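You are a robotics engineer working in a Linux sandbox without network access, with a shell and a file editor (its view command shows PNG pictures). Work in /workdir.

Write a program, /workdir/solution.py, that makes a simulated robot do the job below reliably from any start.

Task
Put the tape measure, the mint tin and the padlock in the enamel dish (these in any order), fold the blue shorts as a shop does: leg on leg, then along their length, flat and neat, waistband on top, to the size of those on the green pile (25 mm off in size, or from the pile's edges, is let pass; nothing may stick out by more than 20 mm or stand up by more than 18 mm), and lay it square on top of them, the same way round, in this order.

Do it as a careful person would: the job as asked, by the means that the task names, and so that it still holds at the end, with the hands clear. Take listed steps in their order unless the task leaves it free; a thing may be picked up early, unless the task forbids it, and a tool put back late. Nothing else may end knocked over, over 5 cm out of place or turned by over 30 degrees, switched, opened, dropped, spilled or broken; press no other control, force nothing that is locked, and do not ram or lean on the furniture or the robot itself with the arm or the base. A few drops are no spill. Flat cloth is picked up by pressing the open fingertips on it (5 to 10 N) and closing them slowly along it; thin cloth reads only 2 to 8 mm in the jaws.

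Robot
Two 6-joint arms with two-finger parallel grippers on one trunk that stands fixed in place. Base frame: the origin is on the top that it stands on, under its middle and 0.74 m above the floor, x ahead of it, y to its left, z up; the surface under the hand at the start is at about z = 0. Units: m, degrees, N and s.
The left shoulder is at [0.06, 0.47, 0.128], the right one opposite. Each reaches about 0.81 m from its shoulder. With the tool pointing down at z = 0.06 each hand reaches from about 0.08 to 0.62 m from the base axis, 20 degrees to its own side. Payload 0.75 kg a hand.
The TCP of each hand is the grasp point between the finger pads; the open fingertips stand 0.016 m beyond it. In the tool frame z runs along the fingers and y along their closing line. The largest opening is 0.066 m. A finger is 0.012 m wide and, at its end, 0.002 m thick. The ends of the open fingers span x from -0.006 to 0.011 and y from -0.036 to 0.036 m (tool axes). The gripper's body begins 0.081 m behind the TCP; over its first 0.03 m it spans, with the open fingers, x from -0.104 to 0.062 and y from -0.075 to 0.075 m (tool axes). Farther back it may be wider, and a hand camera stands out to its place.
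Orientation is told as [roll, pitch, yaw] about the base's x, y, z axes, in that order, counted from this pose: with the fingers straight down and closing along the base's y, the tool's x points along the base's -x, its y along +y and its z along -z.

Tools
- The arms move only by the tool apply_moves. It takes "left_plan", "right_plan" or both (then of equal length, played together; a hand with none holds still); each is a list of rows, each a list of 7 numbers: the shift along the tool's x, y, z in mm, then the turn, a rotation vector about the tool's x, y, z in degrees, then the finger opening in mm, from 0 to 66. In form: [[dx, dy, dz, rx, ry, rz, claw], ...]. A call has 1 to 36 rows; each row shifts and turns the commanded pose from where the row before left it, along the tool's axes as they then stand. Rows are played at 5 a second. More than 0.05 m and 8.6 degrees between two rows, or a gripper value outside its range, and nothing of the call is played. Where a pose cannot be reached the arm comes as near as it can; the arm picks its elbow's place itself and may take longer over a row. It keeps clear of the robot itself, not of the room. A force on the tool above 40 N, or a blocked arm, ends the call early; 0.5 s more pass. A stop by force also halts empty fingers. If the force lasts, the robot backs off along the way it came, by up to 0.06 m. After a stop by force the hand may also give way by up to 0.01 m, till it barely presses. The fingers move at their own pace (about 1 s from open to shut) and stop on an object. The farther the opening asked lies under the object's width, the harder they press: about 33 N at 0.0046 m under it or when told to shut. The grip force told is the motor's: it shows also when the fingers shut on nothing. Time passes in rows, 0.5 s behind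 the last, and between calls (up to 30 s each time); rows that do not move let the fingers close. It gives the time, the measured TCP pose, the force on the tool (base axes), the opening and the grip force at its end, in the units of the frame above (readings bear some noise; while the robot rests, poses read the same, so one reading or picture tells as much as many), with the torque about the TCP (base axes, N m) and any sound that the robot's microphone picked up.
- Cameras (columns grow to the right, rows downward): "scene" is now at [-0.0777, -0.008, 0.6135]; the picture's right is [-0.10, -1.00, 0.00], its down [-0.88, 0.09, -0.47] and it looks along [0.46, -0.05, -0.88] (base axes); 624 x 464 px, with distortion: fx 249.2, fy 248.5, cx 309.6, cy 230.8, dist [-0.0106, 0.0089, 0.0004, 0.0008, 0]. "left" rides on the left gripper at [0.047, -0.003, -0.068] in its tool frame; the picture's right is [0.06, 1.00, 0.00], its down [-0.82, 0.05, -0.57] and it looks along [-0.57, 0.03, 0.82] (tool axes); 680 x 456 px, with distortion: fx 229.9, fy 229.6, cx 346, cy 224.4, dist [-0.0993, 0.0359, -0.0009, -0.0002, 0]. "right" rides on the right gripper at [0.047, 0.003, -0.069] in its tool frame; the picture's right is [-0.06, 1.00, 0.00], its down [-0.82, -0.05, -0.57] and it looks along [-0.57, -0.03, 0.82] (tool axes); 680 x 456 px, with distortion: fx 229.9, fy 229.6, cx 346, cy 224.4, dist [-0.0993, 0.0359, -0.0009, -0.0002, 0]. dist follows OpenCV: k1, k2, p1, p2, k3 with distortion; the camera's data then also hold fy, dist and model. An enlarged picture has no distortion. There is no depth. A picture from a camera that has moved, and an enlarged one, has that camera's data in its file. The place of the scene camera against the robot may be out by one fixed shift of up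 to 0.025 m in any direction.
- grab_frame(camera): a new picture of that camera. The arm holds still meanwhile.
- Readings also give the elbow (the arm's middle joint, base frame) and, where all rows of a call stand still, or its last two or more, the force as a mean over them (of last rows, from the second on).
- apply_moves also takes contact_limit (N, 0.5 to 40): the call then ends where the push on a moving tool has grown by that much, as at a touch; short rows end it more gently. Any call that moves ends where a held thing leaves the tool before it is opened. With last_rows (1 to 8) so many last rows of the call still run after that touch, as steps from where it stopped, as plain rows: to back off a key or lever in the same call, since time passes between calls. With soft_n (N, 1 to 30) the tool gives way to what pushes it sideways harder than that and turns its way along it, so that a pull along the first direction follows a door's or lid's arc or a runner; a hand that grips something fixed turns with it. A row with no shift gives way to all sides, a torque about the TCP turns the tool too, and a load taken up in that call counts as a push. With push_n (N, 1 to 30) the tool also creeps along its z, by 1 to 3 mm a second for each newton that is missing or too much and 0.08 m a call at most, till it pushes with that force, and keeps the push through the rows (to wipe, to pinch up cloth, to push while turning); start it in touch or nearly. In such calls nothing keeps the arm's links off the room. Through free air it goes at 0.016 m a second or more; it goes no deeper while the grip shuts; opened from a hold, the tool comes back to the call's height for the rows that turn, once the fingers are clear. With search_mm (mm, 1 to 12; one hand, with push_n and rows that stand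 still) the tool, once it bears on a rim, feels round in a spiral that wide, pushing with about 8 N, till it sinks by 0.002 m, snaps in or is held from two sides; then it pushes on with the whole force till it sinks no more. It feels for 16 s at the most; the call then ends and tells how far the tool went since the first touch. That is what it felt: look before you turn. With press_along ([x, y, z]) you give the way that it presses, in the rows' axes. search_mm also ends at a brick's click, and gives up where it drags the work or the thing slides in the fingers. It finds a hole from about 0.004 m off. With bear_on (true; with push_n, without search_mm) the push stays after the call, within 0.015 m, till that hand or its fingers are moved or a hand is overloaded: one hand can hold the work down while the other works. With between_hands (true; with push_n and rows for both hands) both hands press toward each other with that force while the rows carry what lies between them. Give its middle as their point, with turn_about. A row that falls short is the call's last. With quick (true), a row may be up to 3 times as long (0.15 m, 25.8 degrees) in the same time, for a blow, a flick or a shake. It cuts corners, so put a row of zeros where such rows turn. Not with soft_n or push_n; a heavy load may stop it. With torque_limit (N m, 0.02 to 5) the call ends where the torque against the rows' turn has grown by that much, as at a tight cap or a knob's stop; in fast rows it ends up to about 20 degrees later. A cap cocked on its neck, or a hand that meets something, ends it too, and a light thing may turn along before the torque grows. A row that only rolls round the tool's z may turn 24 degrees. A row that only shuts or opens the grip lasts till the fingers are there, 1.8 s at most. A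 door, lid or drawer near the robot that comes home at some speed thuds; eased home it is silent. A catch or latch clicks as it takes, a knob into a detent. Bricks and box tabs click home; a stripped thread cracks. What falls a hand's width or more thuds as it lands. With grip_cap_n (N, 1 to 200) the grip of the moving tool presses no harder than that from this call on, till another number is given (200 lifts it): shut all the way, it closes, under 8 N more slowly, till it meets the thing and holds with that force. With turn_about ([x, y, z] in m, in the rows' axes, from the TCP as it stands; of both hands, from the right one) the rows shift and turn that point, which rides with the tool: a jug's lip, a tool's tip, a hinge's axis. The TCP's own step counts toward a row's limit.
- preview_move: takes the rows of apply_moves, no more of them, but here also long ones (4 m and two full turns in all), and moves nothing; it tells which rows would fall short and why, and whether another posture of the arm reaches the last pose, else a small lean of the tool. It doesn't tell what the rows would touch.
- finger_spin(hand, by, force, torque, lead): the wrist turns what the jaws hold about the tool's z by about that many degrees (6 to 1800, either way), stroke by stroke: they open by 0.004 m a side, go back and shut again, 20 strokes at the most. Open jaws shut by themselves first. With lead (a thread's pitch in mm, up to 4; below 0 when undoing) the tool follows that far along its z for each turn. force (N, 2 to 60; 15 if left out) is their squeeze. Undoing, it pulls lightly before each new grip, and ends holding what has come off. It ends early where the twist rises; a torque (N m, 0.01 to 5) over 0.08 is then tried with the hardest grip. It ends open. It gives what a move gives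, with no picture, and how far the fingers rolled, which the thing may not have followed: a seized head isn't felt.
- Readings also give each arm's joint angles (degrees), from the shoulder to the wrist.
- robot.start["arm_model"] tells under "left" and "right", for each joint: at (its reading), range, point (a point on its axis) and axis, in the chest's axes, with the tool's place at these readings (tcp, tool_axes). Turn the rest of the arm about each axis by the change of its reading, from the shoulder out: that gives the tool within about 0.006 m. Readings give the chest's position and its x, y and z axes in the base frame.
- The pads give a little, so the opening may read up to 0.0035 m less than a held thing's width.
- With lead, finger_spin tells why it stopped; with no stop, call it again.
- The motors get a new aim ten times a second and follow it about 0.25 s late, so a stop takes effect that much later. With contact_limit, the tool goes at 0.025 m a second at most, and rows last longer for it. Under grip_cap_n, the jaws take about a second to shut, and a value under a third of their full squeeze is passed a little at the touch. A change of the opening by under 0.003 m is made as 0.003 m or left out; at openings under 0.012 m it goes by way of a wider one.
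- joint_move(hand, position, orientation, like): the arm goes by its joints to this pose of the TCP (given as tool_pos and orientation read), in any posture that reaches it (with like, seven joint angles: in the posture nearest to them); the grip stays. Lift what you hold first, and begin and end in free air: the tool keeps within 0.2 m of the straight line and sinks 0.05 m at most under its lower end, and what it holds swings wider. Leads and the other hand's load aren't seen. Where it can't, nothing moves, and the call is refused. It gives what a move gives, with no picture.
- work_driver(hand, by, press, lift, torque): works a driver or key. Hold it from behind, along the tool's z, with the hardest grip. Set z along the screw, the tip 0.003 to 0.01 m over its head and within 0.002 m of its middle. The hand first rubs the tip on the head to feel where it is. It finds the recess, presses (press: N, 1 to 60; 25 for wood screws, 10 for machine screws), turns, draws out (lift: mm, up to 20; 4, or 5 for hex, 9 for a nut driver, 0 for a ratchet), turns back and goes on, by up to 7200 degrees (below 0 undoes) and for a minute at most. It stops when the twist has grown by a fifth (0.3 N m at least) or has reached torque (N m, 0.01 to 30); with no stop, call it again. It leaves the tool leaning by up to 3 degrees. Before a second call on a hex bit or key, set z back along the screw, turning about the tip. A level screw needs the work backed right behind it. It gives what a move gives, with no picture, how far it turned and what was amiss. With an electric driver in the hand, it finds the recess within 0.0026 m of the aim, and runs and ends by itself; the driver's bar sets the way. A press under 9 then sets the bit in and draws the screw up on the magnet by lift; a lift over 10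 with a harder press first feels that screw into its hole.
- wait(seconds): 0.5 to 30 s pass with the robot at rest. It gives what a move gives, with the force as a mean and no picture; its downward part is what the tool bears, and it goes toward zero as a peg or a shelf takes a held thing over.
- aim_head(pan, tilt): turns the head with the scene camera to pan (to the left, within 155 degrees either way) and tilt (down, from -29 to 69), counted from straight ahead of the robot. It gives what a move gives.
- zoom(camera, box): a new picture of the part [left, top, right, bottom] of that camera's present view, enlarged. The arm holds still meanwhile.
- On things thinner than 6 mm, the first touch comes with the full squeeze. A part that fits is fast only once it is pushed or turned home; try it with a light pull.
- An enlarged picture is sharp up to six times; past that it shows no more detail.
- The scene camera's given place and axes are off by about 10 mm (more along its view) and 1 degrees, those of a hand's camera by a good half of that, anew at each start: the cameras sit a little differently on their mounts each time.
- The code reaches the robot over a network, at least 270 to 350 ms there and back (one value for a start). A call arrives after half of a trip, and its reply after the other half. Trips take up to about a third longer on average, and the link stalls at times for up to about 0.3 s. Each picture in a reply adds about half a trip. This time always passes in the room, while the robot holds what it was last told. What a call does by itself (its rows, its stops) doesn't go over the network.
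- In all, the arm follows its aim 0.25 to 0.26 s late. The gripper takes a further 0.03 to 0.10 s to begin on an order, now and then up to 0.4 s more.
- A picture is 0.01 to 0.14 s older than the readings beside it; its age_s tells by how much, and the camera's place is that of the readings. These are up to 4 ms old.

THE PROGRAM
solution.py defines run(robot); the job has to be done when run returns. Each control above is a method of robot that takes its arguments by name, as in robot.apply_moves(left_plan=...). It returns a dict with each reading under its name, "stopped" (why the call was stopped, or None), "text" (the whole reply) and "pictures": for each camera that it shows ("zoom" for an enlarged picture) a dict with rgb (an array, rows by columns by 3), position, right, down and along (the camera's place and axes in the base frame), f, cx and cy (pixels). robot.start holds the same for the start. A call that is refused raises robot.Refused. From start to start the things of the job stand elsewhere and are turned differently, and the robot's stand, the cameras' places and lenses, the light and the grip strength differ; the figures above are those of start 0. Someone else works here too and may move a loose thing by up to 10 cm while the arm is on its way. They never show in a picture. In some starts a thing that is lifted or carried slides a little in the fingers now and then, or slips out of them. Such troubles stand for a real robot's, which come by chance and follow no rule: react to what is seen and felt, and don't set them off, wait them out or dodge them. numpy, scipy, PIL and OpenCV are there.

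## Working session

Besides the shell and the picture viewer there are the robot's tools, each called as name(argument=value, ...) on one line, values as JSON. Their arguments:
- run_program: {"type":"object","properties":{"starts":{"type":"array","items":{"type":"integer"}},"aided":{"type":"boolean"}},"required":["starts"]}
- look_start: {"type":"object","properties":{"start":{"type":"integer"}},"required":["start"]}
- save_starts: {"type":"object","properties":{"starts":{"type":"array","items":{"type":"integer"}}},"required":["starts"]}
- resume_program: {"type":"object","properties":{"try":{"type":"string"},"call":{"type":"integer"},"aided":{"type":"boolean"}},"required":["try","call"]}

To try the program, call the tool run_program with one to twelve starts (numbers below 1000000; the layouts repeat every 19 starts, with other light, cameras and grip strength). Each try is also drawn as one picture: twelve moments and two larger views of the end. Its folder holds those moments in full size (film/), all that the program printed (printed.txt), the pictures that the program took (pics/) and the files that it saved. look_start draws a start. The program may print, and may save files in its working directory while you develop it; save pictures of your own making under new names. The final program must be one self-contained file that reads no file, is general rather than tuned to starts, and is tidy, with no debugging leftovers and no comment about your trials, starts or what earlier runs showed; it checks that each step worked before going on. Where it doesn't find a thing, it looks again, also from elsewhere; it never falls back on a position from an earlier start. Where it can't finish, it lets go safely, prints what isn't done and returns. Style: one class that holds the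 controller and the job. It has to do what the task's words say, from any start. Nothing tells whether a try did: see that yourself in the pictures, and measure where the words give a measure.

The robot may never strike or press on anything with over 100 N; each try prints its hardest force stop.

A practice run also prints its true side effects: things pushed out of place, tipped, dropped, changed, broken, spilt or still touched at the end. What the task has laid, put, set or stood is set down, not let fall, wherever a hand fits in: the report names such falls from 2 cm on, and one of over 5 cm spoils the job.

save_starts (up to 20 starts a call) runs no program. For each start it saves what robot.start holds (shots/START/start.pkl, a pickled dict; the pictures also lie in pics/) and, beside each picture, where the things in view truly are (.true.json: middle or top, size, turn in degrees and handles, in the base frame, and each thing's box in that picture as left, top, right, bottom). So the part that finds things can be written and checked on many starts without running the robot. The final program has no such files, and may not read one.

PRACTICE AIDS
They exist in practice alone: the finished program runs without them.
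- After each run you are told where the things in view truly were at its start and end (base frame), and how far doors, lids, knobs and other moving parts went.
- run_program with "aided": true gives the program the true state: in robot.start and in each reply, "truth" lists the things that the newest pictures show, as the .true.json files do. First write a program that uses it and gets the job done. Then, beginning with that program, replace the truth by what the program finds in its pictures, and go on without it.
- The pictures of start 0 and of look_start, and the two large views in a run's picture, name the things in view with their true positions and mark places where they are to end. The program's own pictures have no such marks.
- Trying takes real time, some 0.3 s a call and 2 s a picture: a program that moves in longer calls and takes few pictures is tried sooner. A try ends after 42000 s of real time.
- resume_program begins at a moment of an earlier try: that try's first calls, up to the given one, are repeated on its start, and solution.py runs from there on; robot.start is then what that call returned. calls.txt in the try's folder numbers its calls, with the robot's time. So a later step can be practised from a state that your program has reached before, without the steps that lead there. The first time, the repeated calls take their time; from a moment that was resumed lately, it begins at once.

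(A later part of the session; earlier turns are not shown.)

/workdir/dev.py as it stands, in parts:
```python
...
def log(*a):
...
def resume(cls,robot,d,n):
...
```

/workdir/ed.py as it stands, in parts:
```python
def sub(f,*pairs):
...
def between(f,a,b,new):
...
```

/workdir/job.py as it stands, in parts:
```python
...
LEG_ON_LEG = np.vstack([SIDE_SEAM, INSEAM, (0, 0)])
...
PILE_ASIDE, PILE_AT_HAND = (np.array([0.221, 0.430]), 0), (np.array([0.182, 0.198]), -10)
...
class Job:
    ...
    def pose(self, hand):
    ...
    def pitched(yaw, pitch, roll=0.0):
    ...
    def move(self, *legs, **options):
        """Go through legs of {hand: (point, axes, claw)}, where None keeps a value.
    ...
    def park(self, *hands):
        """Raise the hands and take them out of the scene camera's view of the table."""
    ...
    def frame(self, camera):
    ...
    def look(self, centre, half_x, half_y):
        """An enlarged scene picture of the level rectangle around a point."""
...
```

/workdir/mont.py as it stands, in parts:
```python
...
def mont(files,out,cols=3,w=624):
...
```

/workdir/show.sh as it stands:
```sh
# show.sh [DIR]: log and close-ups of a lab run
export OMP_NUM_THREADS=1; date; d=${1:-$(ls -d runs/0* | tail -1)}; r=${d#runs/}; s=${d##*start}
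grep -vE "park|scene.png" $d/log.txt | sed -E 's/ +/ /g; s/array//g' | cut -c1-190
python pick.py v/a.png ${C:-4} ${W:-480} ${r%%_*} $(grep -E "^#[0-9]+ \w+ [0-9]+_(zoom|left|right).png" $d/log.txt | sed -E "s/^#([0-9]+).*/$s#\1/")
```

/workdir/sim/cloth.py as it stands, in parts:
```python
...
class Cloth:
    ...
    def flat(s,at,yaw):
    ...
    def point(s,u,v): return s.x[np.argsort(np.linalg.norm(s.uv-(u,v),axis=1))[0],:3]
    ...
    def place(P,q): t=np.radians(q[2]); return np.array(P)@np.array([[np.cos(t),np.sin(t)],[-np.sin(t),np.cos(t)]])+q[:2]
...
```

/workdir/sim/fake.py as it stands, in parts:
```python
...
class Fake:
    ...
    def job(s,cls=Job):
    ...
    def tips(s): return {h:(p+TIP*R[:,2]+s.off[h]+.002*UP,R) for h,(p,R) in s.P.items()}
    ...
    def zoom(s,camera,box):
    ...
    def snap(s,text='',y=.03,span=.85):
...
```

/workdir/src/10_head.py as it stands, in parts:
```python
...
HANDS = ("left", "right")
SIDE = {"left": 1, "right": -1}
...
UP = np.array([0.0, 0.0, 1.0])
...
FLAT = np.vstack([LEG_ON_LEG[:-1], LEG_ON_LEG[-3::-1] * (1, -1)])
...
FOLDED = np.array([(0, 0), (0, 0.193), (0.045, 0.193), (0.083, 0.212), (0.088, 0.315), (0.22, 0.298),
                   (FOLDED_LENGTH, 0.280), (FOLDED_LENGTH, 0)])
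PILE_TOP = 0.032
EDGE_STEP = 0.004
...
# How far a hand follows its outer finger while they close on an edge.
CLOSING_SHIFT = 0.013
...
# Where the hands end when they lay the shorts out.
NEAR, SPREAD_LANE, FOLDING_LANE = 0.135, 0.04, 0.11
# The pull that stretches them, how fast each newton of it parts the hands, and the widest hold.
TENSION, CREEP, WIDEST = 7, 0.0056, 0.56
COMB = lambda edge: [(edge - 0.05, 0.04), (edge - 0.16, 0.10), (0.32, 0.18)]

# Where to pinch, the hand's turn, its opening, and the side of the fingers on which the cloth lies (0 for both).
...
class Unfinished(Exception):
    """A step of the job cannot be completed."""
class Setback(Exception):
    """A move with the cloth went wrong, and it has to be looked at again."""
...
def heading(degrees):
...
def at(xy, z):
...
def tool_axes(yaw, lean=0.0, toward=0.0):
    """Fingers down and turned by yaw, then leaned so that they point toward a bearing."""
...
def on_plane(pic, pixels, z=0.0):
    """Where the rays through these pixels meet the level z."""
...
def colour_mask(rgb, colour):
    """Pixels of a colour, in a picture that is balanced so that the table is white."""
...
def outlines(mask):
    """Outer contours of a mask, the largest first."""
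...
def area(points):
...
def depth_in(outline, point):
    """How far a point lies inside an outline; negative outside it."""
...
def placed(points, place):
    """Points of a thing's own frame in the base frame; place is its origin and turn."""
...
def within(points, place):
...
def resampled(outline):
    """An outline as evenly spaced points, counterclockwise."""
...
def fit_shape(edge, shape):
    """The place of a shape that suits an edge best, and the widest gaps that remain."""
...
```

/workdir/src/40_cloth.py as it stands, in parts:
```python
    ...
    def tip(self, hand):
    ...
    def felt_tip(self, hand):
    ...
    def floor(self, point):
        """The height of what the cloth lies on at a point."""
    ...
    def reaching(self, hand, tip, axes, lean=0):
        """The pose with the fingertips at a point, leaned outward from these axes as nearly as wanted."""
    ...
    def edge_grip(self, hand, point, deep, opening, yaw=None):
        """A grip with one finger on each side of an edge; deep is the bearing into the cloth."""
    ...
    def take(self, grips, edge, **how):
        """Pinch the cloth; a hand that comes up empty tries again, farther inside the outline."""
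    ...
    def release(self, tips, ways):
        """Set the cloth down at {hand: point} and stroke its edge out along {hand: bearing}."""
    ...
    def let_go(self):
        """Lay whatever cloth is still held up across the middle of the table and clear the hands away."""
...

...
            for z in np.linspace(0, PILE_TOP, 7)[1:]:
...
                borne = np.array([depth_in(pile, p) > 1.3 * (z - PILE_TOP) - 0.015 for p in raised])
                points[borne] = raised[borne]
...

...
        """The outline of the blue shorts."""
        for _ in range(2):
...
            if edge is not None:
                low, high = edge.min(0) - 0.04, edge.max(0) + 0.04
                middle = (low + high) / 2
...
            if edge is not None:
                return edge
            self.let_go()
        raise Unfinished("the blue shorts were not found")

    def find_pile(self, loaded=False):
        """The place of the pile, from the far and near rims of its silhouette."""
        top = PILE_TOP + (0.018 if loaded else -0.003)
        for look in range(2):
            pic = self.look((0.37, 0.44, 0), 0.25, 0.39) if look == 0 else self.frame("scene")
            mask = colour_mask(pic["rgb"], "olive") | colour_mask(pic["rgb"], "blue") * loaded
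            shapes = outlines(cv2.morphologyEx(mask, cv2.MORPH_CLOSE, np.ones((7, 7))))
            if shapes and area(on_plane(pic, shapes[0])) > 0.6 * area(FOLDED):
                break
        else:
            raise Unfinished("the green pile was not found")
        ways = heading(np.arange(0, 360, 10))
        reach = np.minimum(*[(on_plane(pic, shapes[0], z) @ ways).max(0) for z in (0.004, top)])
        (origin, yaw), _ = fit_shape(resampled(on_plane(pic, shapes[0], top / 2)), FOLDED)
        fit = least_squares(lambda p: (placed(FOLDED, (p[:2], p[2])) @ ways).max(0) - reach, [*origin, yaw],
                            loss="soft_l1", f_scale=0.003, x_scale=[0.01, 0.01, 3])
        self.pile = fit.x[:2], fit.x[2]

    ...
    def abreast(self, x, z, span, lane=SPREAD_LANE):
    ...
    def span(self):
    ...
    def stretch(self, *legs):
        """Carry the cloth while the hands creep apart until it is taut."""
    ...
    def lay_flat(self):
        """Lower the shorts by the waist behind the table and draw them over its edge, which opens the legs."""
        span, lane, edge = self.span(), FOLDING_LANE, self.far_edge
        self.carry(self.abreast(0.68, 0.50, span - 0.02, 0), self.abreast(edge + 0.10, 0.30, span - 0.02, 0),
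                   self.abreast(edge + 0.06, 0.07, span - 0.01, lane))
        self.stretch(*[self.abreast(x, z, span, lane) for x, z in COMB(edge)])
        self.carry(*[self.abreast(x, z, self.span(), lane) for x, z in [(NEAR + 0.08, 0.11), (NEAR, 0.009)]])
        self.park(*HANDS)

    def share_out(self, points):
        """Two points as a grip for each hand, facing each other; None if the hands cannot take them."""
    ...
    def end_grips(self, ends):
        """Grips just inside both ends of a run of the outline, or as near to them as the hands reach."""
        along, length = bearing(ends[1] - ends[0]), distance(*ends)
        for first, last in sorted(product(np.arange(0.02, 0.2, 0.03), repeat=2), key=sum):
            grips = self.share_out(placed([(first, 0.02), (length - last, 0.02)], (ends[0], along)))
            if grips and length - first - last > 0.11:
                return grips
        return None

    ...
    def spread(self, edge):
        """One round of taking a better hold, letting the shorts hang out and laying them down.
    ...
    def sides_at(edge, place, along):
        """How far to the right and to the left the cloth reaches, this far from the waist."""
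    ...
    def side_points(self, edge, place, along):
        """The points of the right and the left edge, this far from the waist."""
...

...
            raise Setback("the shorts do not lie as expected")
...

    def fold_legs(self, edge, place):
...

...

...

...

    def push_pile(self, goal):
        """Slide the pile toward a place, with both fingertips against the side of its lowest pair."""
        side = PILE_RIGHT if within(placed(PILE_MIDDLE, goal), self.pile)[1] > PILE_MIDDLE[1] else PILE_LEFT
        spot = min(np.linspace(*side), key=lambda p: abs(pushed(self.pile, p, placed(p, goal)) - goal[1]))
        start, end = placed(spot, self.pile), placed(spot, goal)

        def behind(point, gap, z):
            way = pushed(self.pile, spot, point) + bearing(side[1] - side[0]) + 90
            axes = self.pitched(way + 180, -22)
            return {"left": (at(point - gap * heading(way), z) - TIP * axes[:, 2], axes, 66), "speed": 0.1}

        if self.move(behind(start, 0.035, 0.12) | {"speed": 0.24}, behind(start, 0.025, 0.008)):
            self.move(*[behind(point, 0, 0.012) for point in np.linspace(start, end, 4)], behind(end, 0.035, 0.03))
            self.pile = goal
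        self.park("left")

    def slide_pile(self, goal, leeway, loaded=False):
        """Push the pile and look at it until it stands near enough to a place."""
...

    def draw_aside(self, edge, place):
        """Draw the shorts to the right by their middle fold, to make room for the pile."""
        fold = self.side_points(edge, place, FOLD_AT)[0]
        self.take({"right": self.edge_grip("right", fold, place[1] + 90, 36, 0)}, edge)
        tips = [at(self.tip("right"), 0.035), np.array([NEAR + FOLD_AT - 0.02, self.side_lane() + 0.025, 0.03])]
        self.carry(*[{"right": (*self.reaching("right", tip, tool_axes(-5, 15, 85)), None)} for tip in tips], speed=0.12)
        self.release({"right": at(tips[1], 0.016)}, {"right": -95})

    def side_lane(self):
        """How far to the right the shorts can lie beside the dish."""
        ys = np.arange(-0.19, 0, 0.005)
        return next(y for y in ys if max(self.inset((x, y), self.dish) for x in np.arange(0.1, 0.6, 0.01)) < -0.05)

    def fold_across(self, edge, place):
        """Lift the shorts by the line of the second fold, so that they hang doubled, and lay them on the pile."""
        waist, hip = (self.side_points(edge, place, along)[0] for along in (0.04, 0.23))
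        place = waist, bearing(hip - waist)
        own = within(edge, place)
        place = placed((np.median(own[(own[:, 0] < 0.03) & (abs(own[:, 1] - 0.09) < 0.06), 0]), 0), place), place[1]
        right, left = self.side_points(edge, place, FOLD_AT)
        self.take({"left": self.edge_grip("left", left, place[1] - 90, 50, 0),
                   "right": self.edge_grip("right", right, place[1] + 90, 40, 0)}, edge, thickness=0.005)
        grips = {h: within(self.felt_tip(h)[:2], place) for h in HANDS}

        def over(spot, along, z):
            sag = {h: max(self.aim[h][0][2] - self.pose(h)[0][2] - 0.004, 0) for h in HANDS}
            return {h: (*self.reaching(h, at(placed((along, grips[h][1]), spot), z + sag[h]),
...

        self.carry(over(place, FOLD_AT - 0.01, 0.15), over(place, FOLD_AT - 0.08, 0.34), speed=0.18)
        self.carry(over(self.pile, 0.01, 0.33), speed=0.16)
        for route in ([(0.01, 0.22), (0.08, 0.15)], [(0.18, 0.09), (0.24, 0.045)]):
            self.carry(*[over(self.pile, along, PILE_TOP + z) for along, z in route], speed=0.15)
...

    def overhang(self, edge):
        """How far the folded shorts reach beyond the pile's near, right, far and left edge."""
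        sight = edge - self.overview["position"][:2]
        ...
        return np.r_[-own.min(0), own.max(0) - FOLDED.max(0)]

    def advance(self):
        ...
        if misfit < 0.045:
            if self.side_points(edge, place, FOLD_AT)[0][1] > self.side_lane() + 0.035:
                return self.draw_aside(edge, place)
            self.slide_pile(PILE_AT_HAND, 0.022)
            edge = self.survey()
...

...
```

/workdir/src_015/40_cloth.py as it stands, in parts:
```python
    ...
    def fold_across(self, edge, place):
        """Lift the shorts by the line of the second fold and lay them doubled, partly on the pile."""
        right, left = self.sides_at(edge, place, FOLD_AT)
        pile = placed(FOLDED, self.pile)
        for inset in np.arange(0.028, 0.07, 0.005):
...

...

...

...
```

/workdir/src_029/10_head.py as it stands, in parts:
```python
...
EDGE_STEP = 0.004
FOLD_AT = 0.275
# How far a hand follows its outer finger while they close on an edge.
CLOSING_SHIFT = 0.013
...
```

View /workdir/v/a.png

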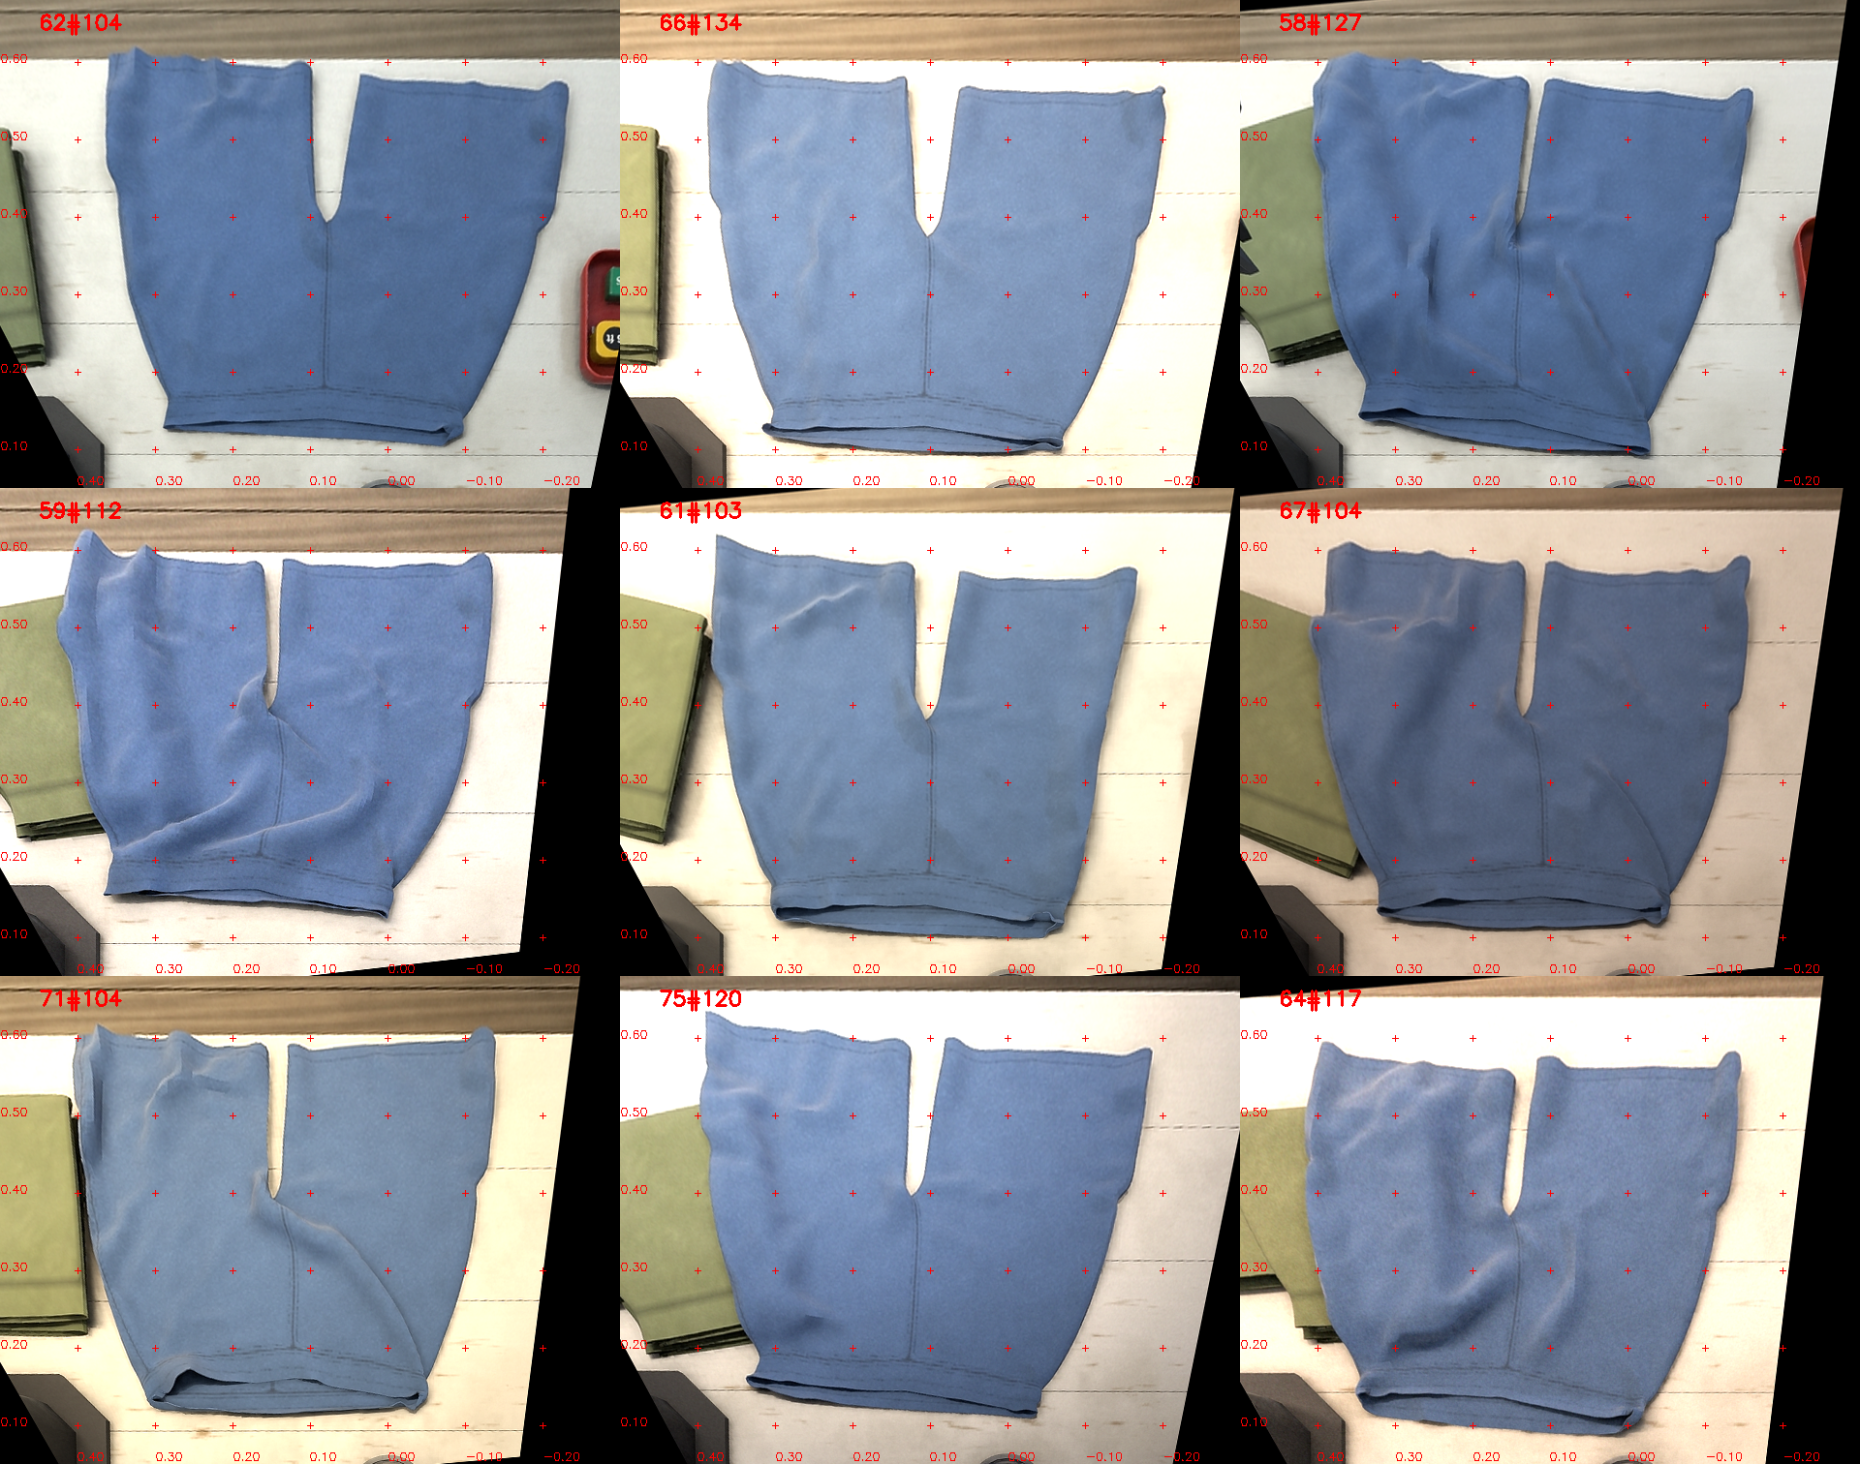

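```bash
cd /workdir && export OMP_NUM_THREADS=1
python - <<'E'
from ed import *
between('src/40_cloth.py','    def fold_legs(','    def push_pile(','''    def seam_ends(self, edge, yaw, side):
        """Where the hands take one side of the shorts: at the waistband, and a little above the hem."""
        waist, hem = (edge[np.argmax(edge @ heading(yaw + side * way))] for way in (150, 50))
        own = within(edge, (hem, yaw))
        above = abs(own[:, 0] + ABOVE_HEM) < 0.008
        if not above.any():
            raise Setback("the shorts do not lie as expected")
        return {"left": waist + 0.014 * heading(yaw), "right": edge[above][np.argmax(side * own[above, 1])]}

    def fold_legs(self, edge, place):
        """Lift the right half, draw the shorts to the right by it, and lay it over onto the left half."""
        ends = self.seam_ends(edge, place[1], -1)
        self.take({h: self.edge_grip(h, ends[h], place[1] + 90, 36, 0) for h in HANDS}, edge)
        held = {h: within(self.felt_tip(h)[:2], place) for h in HANDS}
        aside = np.array([place[0][0], self.side_lane()]), 0

        def leg(tips, lean=0):
            return {h: (*self.reaching(h, tips[h], tool_axes(0, lean * (h == "left"), -90)), None) for h in HANDS}

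        def raised(spot, out, up):
            return {h: at(placed((along, out * across), spot), -up * across) for h, (along, across) in held.items()}

        self.carry(leg(raised(place, 0.9, 0.4)), leg(raised(place, 0.6, 0.95)), leg(raised(aside, 0.45, 1.0)), speed=0.16)
        goals = self.seam_ends(self.survey(whole=True), 0, 1)
        goals = {h: at(goals[h] - (0, 0.016), 0.014) for h in HANDS}
        top = raised(aside, 0, 0.75)
        self.carry(leg(top), *[leg({h: top[h] + share * (goals[h] - top[h]) + lift * UP for h in HANDS}, 40)
                               for share, lift in ((0.7, 0), (0.96, 0.012))], speed=0.16)
        self.release(goals, {"left": 95, "right": 85})

''')
between('src/40_cloth.py','    def edge_in(','    def find_pile(','''    def edge_in(self, pic, whole=False):
        """The outline of the largest blue patch, or of all, taken to lie on the table and over the pile."""
        edges, pile = [], placed(FOLDED, self.pile)
        for shape in outlines(colour_mask(pic["rgb"], "blue"))[:3 if whole else 1]:
            points = on_plane(pic, shape, 0.005)
            for z in np.linspace(0, PILE_TOP, 7)[1:]:
                raised = on_plane(pic, shape, z + 0.005)
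                borne = np.array([depth_in(pile, p) > 1.3 * (z - PILE_TOP) - 0.015 for p in raised])
                points[borne] = raised[borne]
            if area(shape) > 400:
                edges.append(resampled(ndimage.gaussian_filter1d(points, 1.2, axis=0, mode="wrap")))
        return np.vstack(edges) if edges else None

    def survey(self, whole=False):
        """The outline of the blue shorts."""
        for _ in range(2):
            edge = self.edge_in(self.frame("scene"), whole)
            if edge is not None:
                low, high = edge.min(0) - 0.04, edge.max(0) + 0.04
                middle = (low + high) / 2
                edge = self.edge_in(self.look(at(middle, self.floor(middle)), *(high - low) / 2), whole)
            if edge is not None:
                return edge
            self.let_go()
        raise Unfinished("the blue shorts were not found")

''')
between('src/40_cloth.py','''        right, left = self.sides_at(edge, place, FOLD_AT)
        grips = {"left": (FOLD_AT''','    def overhang(','''        right, left = self.side_points(edge, place, FOLD_AT)
        self.take({"left": self.edge_grip("left", left, place[1] - 90, 50, 0),
                   "right": self.edge_grip("right", right, place[1] + 90, 40, 0)}, edge, thickness=0.005)
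        grips = {h: within(self.felt_tip(h)[:2], place) for h in HANDS}

        def over(spot, along, z):
            sag = {h: max(self.aim[h][0][2] - self.pose(h)[0][2] - 0.004, 0) for h in HANDS}
            return {h: (*self.reaching(h, at(placed((along, grips[h][1]), spot), z + sag[h]),
                                       tool_axes(spot[1], 20, spot[1] - 90 * SIDE[h])), None) for h in HANDS}

        self.carry(over(place, FOLD_AT - 0.01, 0.15), over(place, FOLD_AT - 0.08, 0.34), speed=0.18)
        self.carry(over(self.pile, 0.01, 0.33), speed=0.16)
        for route in ([(0.01, 0.22), (0.08, 0.15)], [(0.18, 0.09), (0.24, 0.045)]):
            self.carry(*[over(self.pile, along, PILE_TOP + z) for along, z in route], speed=0.15)
        self.release({h: at(placed((FOLD_AT - 0.015, grips[h][1]), self.pile), PILE_TOP + 0.02) for h in HANDS},
                     {h: self.pile[1] + 90 * SIDE[h] for h in HANDS})

''')
sub('src/10_head.py','FOLD_AT = 0.275\n','FOLD_AT, ABOVE_HEM = 0.270, 0.045\n')
E
sh build.sh; cat > sim/p2.py <<'E'
"""fold 1 film: p2.py c,mut ..."""
from fake import *
from multiprocessing import Pool
import traceback,time
np.set_printoptions(precision=3,suppress=True,linewidth=200)
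def run(a):
    cc,mut=map(float,a.split(','))
    r=Fake(5,1,soft=.3,sub=5,c=cc,mut=mut); c=r.c
    class D(Job):
        def carry(s,*l,**k): super().carry(*l,**k); r.snap(a,-.02)
        def survey(s,whole=False):
            e=super().survey(whole)
            if whole: r.film.append(cv2.resize(r.last[...,::-1],(400,290)))
            return e
    j=r.job(D); c.flat((.112,.08),-3)
    try:
        e=j.survey(); j.fold_legs(e,fit_shape(e,FLAT)[0]); r.snap(f'top {c.x[:,2].max():.3f}',-.02)
        print(a,j.side_lane(),[c.point(u,v)[:2]-c.point(-u,v)[:2] for u,v in((-.19,0),(-.276,.28),(-.303,.485))],c.point(0,0),c.point(0,.28))
    except Exception: traceback.print_exc()
    print(r.t,r.notes,flush=True)
    return (r.film+[r.film[0]*0]*4)[:4]
mont(sum(Pool(2).map(run,sys.argv[1:],1),[]),'/workdir/v/a.png',4,440)
E
cd sim; timeout 560 python p2.py .011,.5 .016,.5 .016,.9 .022,.5 && cp ../v/a.png ../v/b.png
```

```text
.011,.5 -0.19 [array([ 0.023, -0.043], dtype=float32), array([ 0.022, -0.057], dtype=float32), array([ 0.01 , -0.038], dtype=float32)] [ 0.116 -0.193  0.021] [ 0.384 -0.145  0.014]
30.15999999999997 ['5 left near post', '9 left near post', '22 right body hits ground', '23 left fast joint 5']
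.016,.5 -0.19 [array([-0.002, -0.003], dtype=float32), array([ 0.013, -0.056], dtype=float32), array([-0.005, -0.053], dtype=float32)] [ 0.115 -0.198  0.016] [ 0.383 -0.157  0.021]
30.15999999999997 ['5 left near post', '9 left near post', '22 right body hits ground', '23 left fast joint 5']
.016,.9 -0.19 [array([ 0.064, -0.074], dtype=float32), array([-0.006,  0.017], dtype=float32), array([-0.014,  0.034], dtype=float32)] [ 0.115 -0.171  0.026] [ 0.383 -0.128  0.021]
30.35999999999997 ['5 left near post', '9 left near post', '22 right body hits ground', '22 left WRIST FLIP', '23 left fast joint 5']
.022,.5 -0.19 [array([-0.007,  0.023], dtype=float32), array([-0.011,  0.031], dtype=float32), array([-0.012,  0.037], dtype=float32)] [ 0.116 -0.18   0.027] [ 0.386 -0.149  0.025]
30.15999999999997 ['5 left near post', '9 left near post', '22 right body hits ground', '23 left fast joint 5']
```

View /workdir/v/a.png

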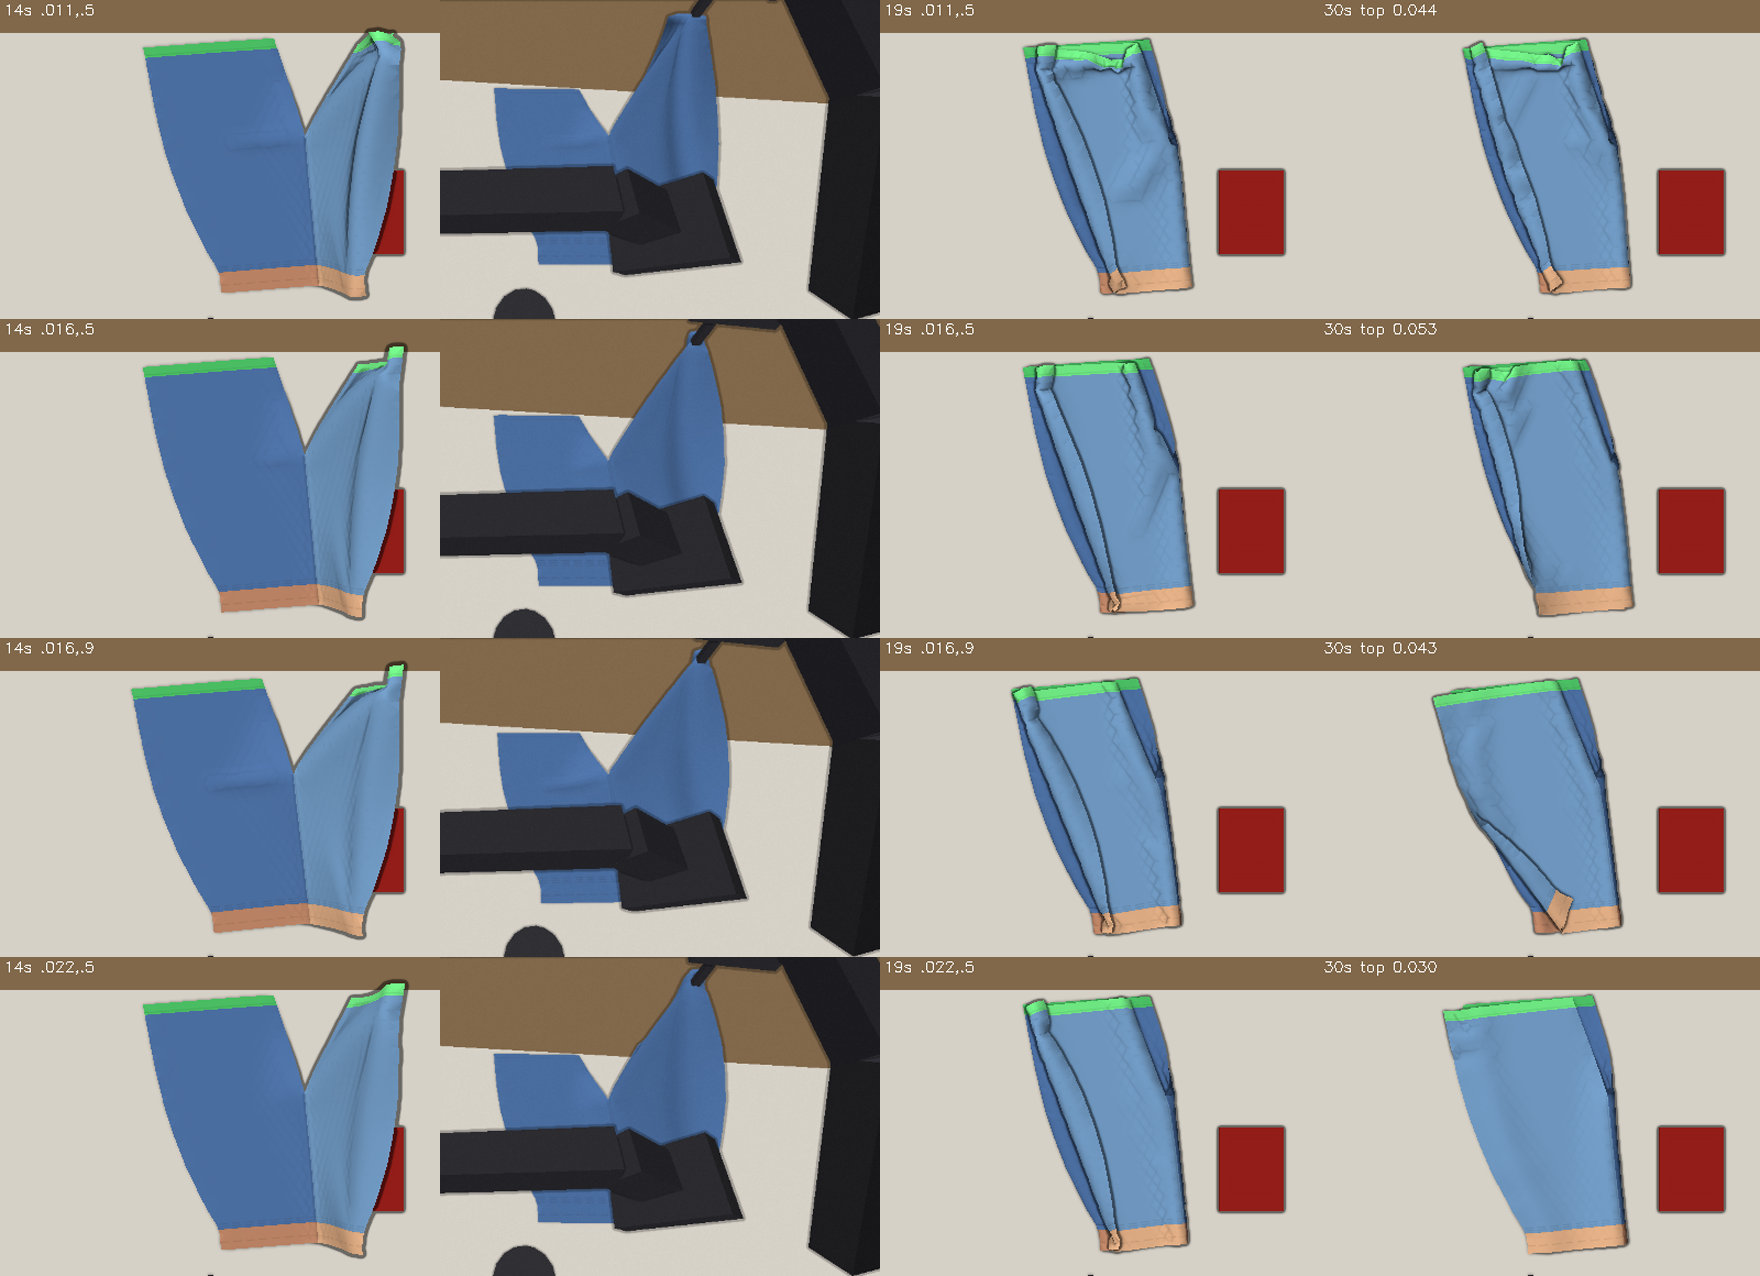

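```bash
cd /workdir && export OMP_NUM_THREADS=1 && python - <<'E'
from ed import *
between('src/40_cloth.py','''        aside = np.array([place[0][0]''','    def push_pile(','''        aside = np.array([WAIST_AT, self.side_lane()]), -8

        def leg(tips, lean=0):
            return {h: (*self.reaching(h, tips[h], tool_axes(0), lean * (h == "left")), None) for h in HANDS}

        def raised(spot, out, up):
            return leg({h: at(placed((along, 0), spot) + (0, out * across), -up * across)
                        for h, (along, across) in held.items()})

        def short_of(back, up):
            return leg({h: goals[h] + held[h][1] * np.array([0, back, -up]) for h in HANDS}, 40)

        self.carry(raised(place, 0.9, 0.4), raised(place, 0.6, 0.95), raised(aside, 0.45, 1.0), speed=0.16)
        edge = self.survey(whole=True)
        goals = self.seam_ends(edge[edge[:, 0] < self.far_edge + 0.04], 0, 1)
        goals = {h: at(goals[h] - (0, 0.036), 0.014) for h in HANDS}
        self.carry(short_of(0.9, 0.7), short_of(0.3, 0.25), short_of(0.04, 0.08), speed=0.16)
        self.release(goals, {"left": 95, "right": 85})

''')
between('src/40_cloth.py','    def draw_aside(','    def side_lane(','')
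sub('src/40_cloth.py','''            if self.side_points(edge, place, FOLD_AT)[0][1] > self.side_lane() + 0.035:
                return self.draw_aside(edge, place)
''','',
'''        self.carry(*[self.abreast(x, z, self.span(), lane) for x, z in [(NEAR + 0.08, 0.11), (NEAR, 0.009)]])
        self.park(*HANDS)
''','''        span, near = self.span(), WAIST_AT + 0.03
        self.carry(*[self.abreast(x, z, span, lane) for x, z in [(near + 0.08, 0.11), (near, 0.025)]])
        self.release({h: at(self.tip(h), 0.008) for h in HANDS}, {h: 165 * SIDE[h] for h in HANDS})
''',
'''            grips = self.share_out(placed([(first, 0.02), (length - last, 0.02)], (ends[0], along)))
            if grips and length - first - last > 0.11:
                return grips
''','''            grips = self.share_out(placed([(first, 0), (length - last, 0)], (ends[0], along)))
            if grips and length - first - last > 0.11:
                return {h: self.edge_grip(h, grip.point, along + 90, 46, grip.yaw) for h, grip in grips.items()}
''','Grips just inside both ends of a run','Grips across both ends of a run',
'''        self.stretch(*[self.abreast(x, z, span, lane) for x, z in COMB(edge)])
''','''        route = [(edge - 0.05, 0.04), (edge - 0.16, 0.10), (0.32, 0.18)]
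        self.stretch(*[self.abreast(x, z, span, lane) for x, z in route])
''')
sub('src/10_head.py','COMB = lambda edge: [(edge - 0.05, 0.04), (edge - 0.16, 0.10), (0.32, 0.18)]\n','',
'NEAR, SPREAD_LANE, FOLDING_LANE = 0.135, 0.04, 0.11','NEAR, WAIST_AT, SPREAD_LANE, FOLDING_LANE = 0.135, 0.122, 0.04, 0.09')
E
sh build.sh; sed -i 's/c.flat((.112,.08),-3)/c.flat((.112,.095),-3); j.spread(j.survey()); r.film=r.film[-1:]; r.snap("",-.02); r.film=r.film[-1:]/; s/\*4)\[:4\]/*5)[:5]/; s/,4,440/,5,380/' sim/p2.py; cd sim;  timeout 560 python p2.py .016,.5 .022,.7
```

```text
.016,.5 -0.19 [array([ 0.007, -0.031], dtype=float32), array([-0.002, -0.016], dtype=float32), array([-0.007, -0.008], dtype=float32)] [ 0.141 -0.222  0.006] [ 0.389 -0.191  0.024]
66.06000000000009 ['4 right near post']
.022,.7 -0.19 [array([-0.009, -0.021], dtype=float32), array([-0.024, -0.02 ], dtype=float32), array([-0.055,  0.007], dtype=float32)] [ 0.148 -0.209  0.007] [ 0.393 -0.186  0.024]
66.26000000000008 ['4 right near post']
```

View /workdir/v/a.png

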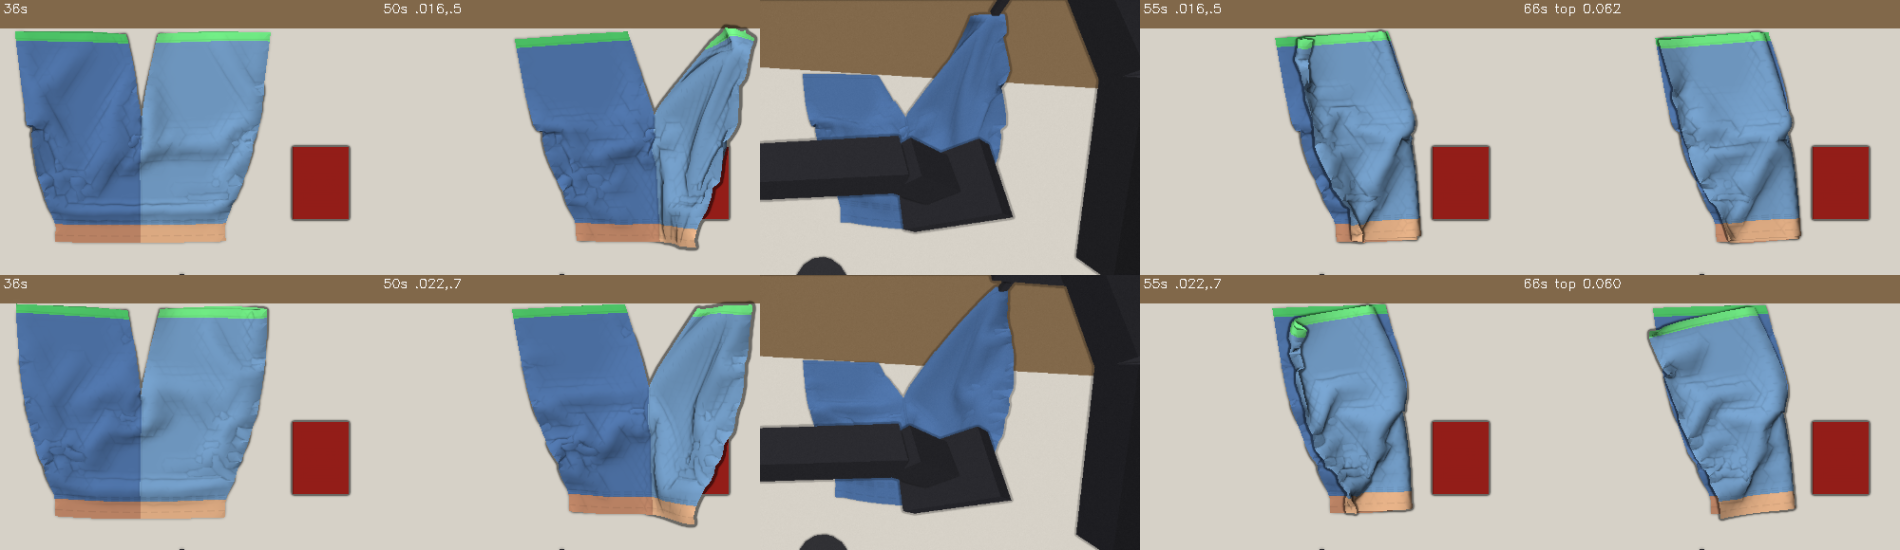

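```bash
cd /workdir && export OMP_NUM_THREADS=1 && sed -i 's/raised(aside, 0.45, 1.0)/raised(aside, 0.38, 1.0)/' src/40_cloth.py && sh build.sh && cat > lab4.py <<'E'
import sys; sys.path.insert(0,'/workdir')
from dev import *
class Dev(Job):
    film=False
    def carry(s,*a,**k):
        try: super().carry(*a,**k)
        finally:
            if s.film: hs=[h for h in HANDS if h in a[0]]; m=np.mean([s.tip(h) for h in hs],0); s.look(m-(0,0,m[2]/2),.27,.28)
    def profile(s):
        P={'left':at(placed((.20,.44),s.pile),.05),'right':at(placed((.18,-.16),s.pile),.055)}
        for h in HANDS:
            s.move({h:(P[h]+.1*UP,s.pitched(s.pile[1]-90*SIDE[h],40),66)},{h:(P[h],None,None)})
            s.robot.zoom(camera=h,box=[216,230,476,404]); s.park(h)
    def lab(s):
        s.spread(s.survey()); s.film=True
        edge=s.survey(); place,m=fit_shape(edge,FLAT); log('== fit',place,m,area(edge)/area(FLAT))
        if m>.05: return
        s.fold_legs(edge,place)
        edge=s.survey(); place,m=fit_shape(edge,LEG_ON_LEG); log('== fit',place,m,area(edge)/area(LEG_ON_LEG))
        if m>.045: return
        s.slide_pile(PILE_AT_HAND,.025); log('pile',s.pile)
        s.fold_across(edge,place)
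        edge=s.survey(); log('== fit',fit_shape(edge,FOLDED),s.overhang(edge))
        s.profile()
def run(robot):
    try: resume(Dev,robot,'015_start62',102).lab()
    except Exception: log(traceback.format_exc()); print(traceback.format_exc()[-300:])
E
cp lab4.py solution.py; python -c "import job"
```

```text
(no output)
```

resume_program(try="015_start62", call=102, aided=true)

```text
start 62: the program ran to its end; ended at 252 s after 27 calls; force stops 0; side effects: line shorts is still touched; picture: runs/031_start62/film.png
truly, at the start (base frame, m): tape measure middle [0.393, -0.428, 0.01], turned -7.0 degrees; pocket dish top [0.26, -0.31, 0.004], turned 90.0 degrees; mint tin middle [0.418, -0.257, 0.009], turned 69.0 degrees; padlock middle [0.484, -0.143, 0.008], turned 164.0 degrees; blue shorts middle [0.337, 0.089, 0.029], its own corners (two of the hem, then the upper outer ends) [[0.417, 0.039, 0.008], [0.41, 0.156, 0.001], [0.26, 0.098, 0.002], [0.379, -0.001, 0.005]], the middle of its top edge [0.273, -0.007, 0.002], 20% lying open; folded green shorts middle [0.335, 0.604, 0.024], turned 98.0 degrees; folded green shorts middle [0.34, 0.613, 0.008], turned 95.0 degrees; enamel dish middle [0.26, -0.31, 0.013], turned 90.0 degrees
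truly, at the end (base frame, m): tape measure middle [0.229, -0.283, 0.014], turned 90.0 degrees; pocket dish top [0.26, -0.31, 0.004], turned 90.0 degrees; mint tin middle [0.302, -0.308, 0.013], turned 87.0 degrees; padlock middle [0.232, -0.334, 0.012], turned 87.0 degrees; blue shorts middle [0.287, -0.113, 0.044], its own corners (two of the hem, then the upper outer ends) [[0.533, -0.15, 0.194], [0.57, 0.069, 0.004], [0.095, 0.06, 0.012], [0.026, -0.198, 0.125]], the middle of its top edge [0.05, -0.109, 0.002], 62% lying open; enamel dish middle [0.26, -0.31, 0.013], turned 90.0 degrees
^^^^^^^^^^^^^^^^^^^^^^^^^^^^^^^^^^^^^^^^^^^^^^^^^^^^^^^^
  File "solution.py", line 6, in carry
    try: super().carry(*a,**k)
         ~~~~~~~~~~~~~^^^^^^^^
  File "/workdir/job.py", line 663, in carry
    raise Setback(self.reading["stopped"] or "an arm fell short")
job.Setback: an arm fell short
```

```bash
cd /workdir && C=4 W=480 sh show.sh
```

```text
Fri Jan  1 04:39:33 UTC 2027
#105 survey 133_zoom.png ([[0.555, -0.231, 0.007], [0.603, 0.345, 0.004], [0.125, 0.28, 0.012], [0.115, -0.082, 0.01]], [0.113, 0.105, 0.002], 0.94, 0.027)
#106 197.7|25 pinch l p=[0.135 0.266 0.021] e=[-1. 2. 2.] F=[-0.3, -0.6, 1.4] w=44.6 
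#106 197.7|25 pinch r p=[ 0.126 -0.075 0.018] e=[-2. -1. -2.] F=[0.1, 0.1, 1.6] w=44.6 
#107 199.8|79 pinch l p=[0.146 0.268 0.019] e=[-3. 4. -1.] F=[-2.3, 0.8, 3.1] w=2.8 
#107 199.8|79 pinch r p=[ 0.135 -0.073 0.016] e=[-6. 1. -4.] F=[-2.6, -2.3, 10.1] w=5.9 
#108 203.9|199 carry l p=[0.393 0.212 0.524] e=[ 2. -5. -6.] F=[-0.1, 0.0, -2.0] w=2.8 
#108 203.9|199 carry r p=[ 0.391 -0.136 0.517] e=[ 0. 3. -12.] F=[-2.4, -2.0, -7.3] w=5.3 
#109 206.4|259 carry l p=[0.389 0.217 0.519] e=[ -1. 1. -11.] F=[2.7, -8.0, 5.4] w=2.8 
#109 206.4|259 carry r p=[ 0.388 -0.14 0.509] e=[ -2. -1. -20.] F=[3.0, 9.2, 4.3] w=5.3 
#111 211.7|370 carry l p=[0.647 0.26 0.074] e=[-12. -3. -11.] F=[-8.8, 0.4, -2.0] w=2.8 
#111 211.7|370 carry r p=[ 0.645 -0.089 0.072] e=[-11. -2. -11.] F=[-7.5, -2.3, -1.6] w=5.0 
#112 214.9|447 carry l p=[0.315 0.268 0.193] e=[-5. 2. -3.] F=[3.2, -13.9, -0.4] w=2.8 
#112 214.9|447 carry r p=[ 0.312 -0.087 0.187] e=[-8. -1. -9.] F=[3.3, 17.0, -0.2] w=4.3 
#113 217.0|493 carry l p=[0.15 0.268 0.052] e=[-2. -4. 11.] F=[1.5, -15.7, 2.4] w=2.8 
#113 217.0|493 carry r p=[ 0.15 -0.092 0.054] e=[-2. -0. 13.] F=[0.7, 17.0, 0.7] w=4.3 
#114 218.3|517 settle l p=[0.15 0.269 0.024] e=[-4. -6. 12.] F=[-0.9, -17.5, 3.2] w=2.8 
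#114 218.3|517 settle r p=[ 0.151 -0.09 0.024] e=[-4. 1. 13.] F=[0.0, 16.0, 2.8] w=4.3 
#115 224.3|620 release l p=[0.149 0.288 0.017] e=[-4. 12. 4.] F=[-0.3, -2.1, 4.5] w=15.8 
#115 224.3|620 release r p=[ 0.152 -0.104 0.016] e=[ -2. -13. 5.] F=[-0.7, 2.9, 5.7] w=16.4 
#116 226.3|672 settle l p=[0.116 0.285 0.022] e=[-1. 14. 1.] F=[1.8, -2.4, -1.4] w=15.8 
#116 226.3|672 settle r p=[ 0.119 -0.105 0.016] e=[ 4. -16. -3.] F=[2.2, 4.0, 0.1] w=15.8 
#121 survey 152_zoom.png ([[0.562, -0.233, 0.009], [0.582, 0.339, 0.004], [0.112, 0.254, 0.012], [0.106, -0.103, 0.015]], [0.099, 0.076, 0.002], 0.95, 0.026)
== fit (([0.0991, 0.0665]), -1.161329727138975) 0.01622980022370333 0.9560009987324006
#122 240.6|753 pinch l p=[ 0.114 -0.107 0.022] e=[-5. 1. 4.] F=[-1.1, -2.3, 11.1] w=36.3 
#122 240.6|753 pinch r p=[ 0.529 -0.23 0.016] e=[-2. -3. -3.] F=[-1.3, -1.7, 10.3] w=36.3 
#123 242.5|787 pinch l p=[ 0.116 -0.096 0.023] e=[-3. -1. 4.] F=[-0.6, -6.8, 8.6] w=6.5 
#123 242.5|787 pinch r p=[ 0.532 -0.221 0.019] e=[ 1. -7. -1.] F=[-4.8, -4.9, 7.2] w=1.5 
#124 247.1|886 carry l p=[ 0.15 -0.235 0.155] e=[ 4. 7. -16.] F=[-1.1, 8.9, -1.5] w=4.7 
#124 247.1|886 carry r p=[ 0.554 -0.355 0.278] e=[ 1. 2. -14.] F=[-3.7, 1.0, -3.9] w=1.5 
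#125 carry 157_zoom.png ([[0.585, -0.358, 0.27], [0.562, 0.15, 0.004], [0.122, 0.0, 0.012], [0.141, -0.24, 0.153]], [0.127, -0.177, 0.002], 0.73, 0.271)
#127 survey 159_zoom.png ([[0.585, -0.358, 0.27], [0.562, 0.15, 0.004], [0.122, 0.0, 0.012], [0.141, -0.24, 0.153]], [0.127, -0.177, 0.002], 0.72, 0.271)
#128 251.3|974 carry l p=[ 0.037 -0.194 0.128] e=[ 112. -157. 87.] F=[9.7, -7.3, 0.9] w=4.7 
#128 251.3|974 carry r p=[ 0.507 -0.155 0.221] e=[ -7. -250. 173.] F=[-14.3, -4.6, -4.2] w=1.5 
#129 carry 161_zoom.png ([[0.533, -0.15, 0.194], [0.57, 0.069, 0.004], [0.095, 0.06, 0.012], [0.027, -0.198, 0.125]], [0.05, -0.109, 0.002], 0.62, 0.21)
Traceback (most recent call last):
 File "solution.py", line 26, in run
 try: resume(Dev,robot,'015_start62',102).lab()
 ~~~~~~~~~~~~~~~~~~~~~~~~~~~~~~~~~~~~~~~^^
 File "solution.py", line 18, in lab
 s.fold_legs(edge,place)
 ~~~~~~~~~~~^^^^^^^^^^^^
 File "/workdir/job.py", line 993, in fold_legs
 self.carry(short_of(0.9, 0.7), short_of(0.3, 0.25), short_of(0.04, 0.08), speed=0.16)
 ~~~~~~~~~~^^^^^^^^^^^^^^^^^^^^^^^^^^^^^^^^^^^^^^^^^^^^^^^^^^^^^^^^^^^^^^^^^^^^^^^^^^^
 File "solution.py", line 6, in carry
 try: super().carry(*a,**k)
 ~~~~~~~~~~~~~^^^^^^^^
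 File "/workdir/job.py", line 663, in carry
 raise Setback(self.reading["stopped"] or "an arm fell short")
job.Setback: an arm fell short
```

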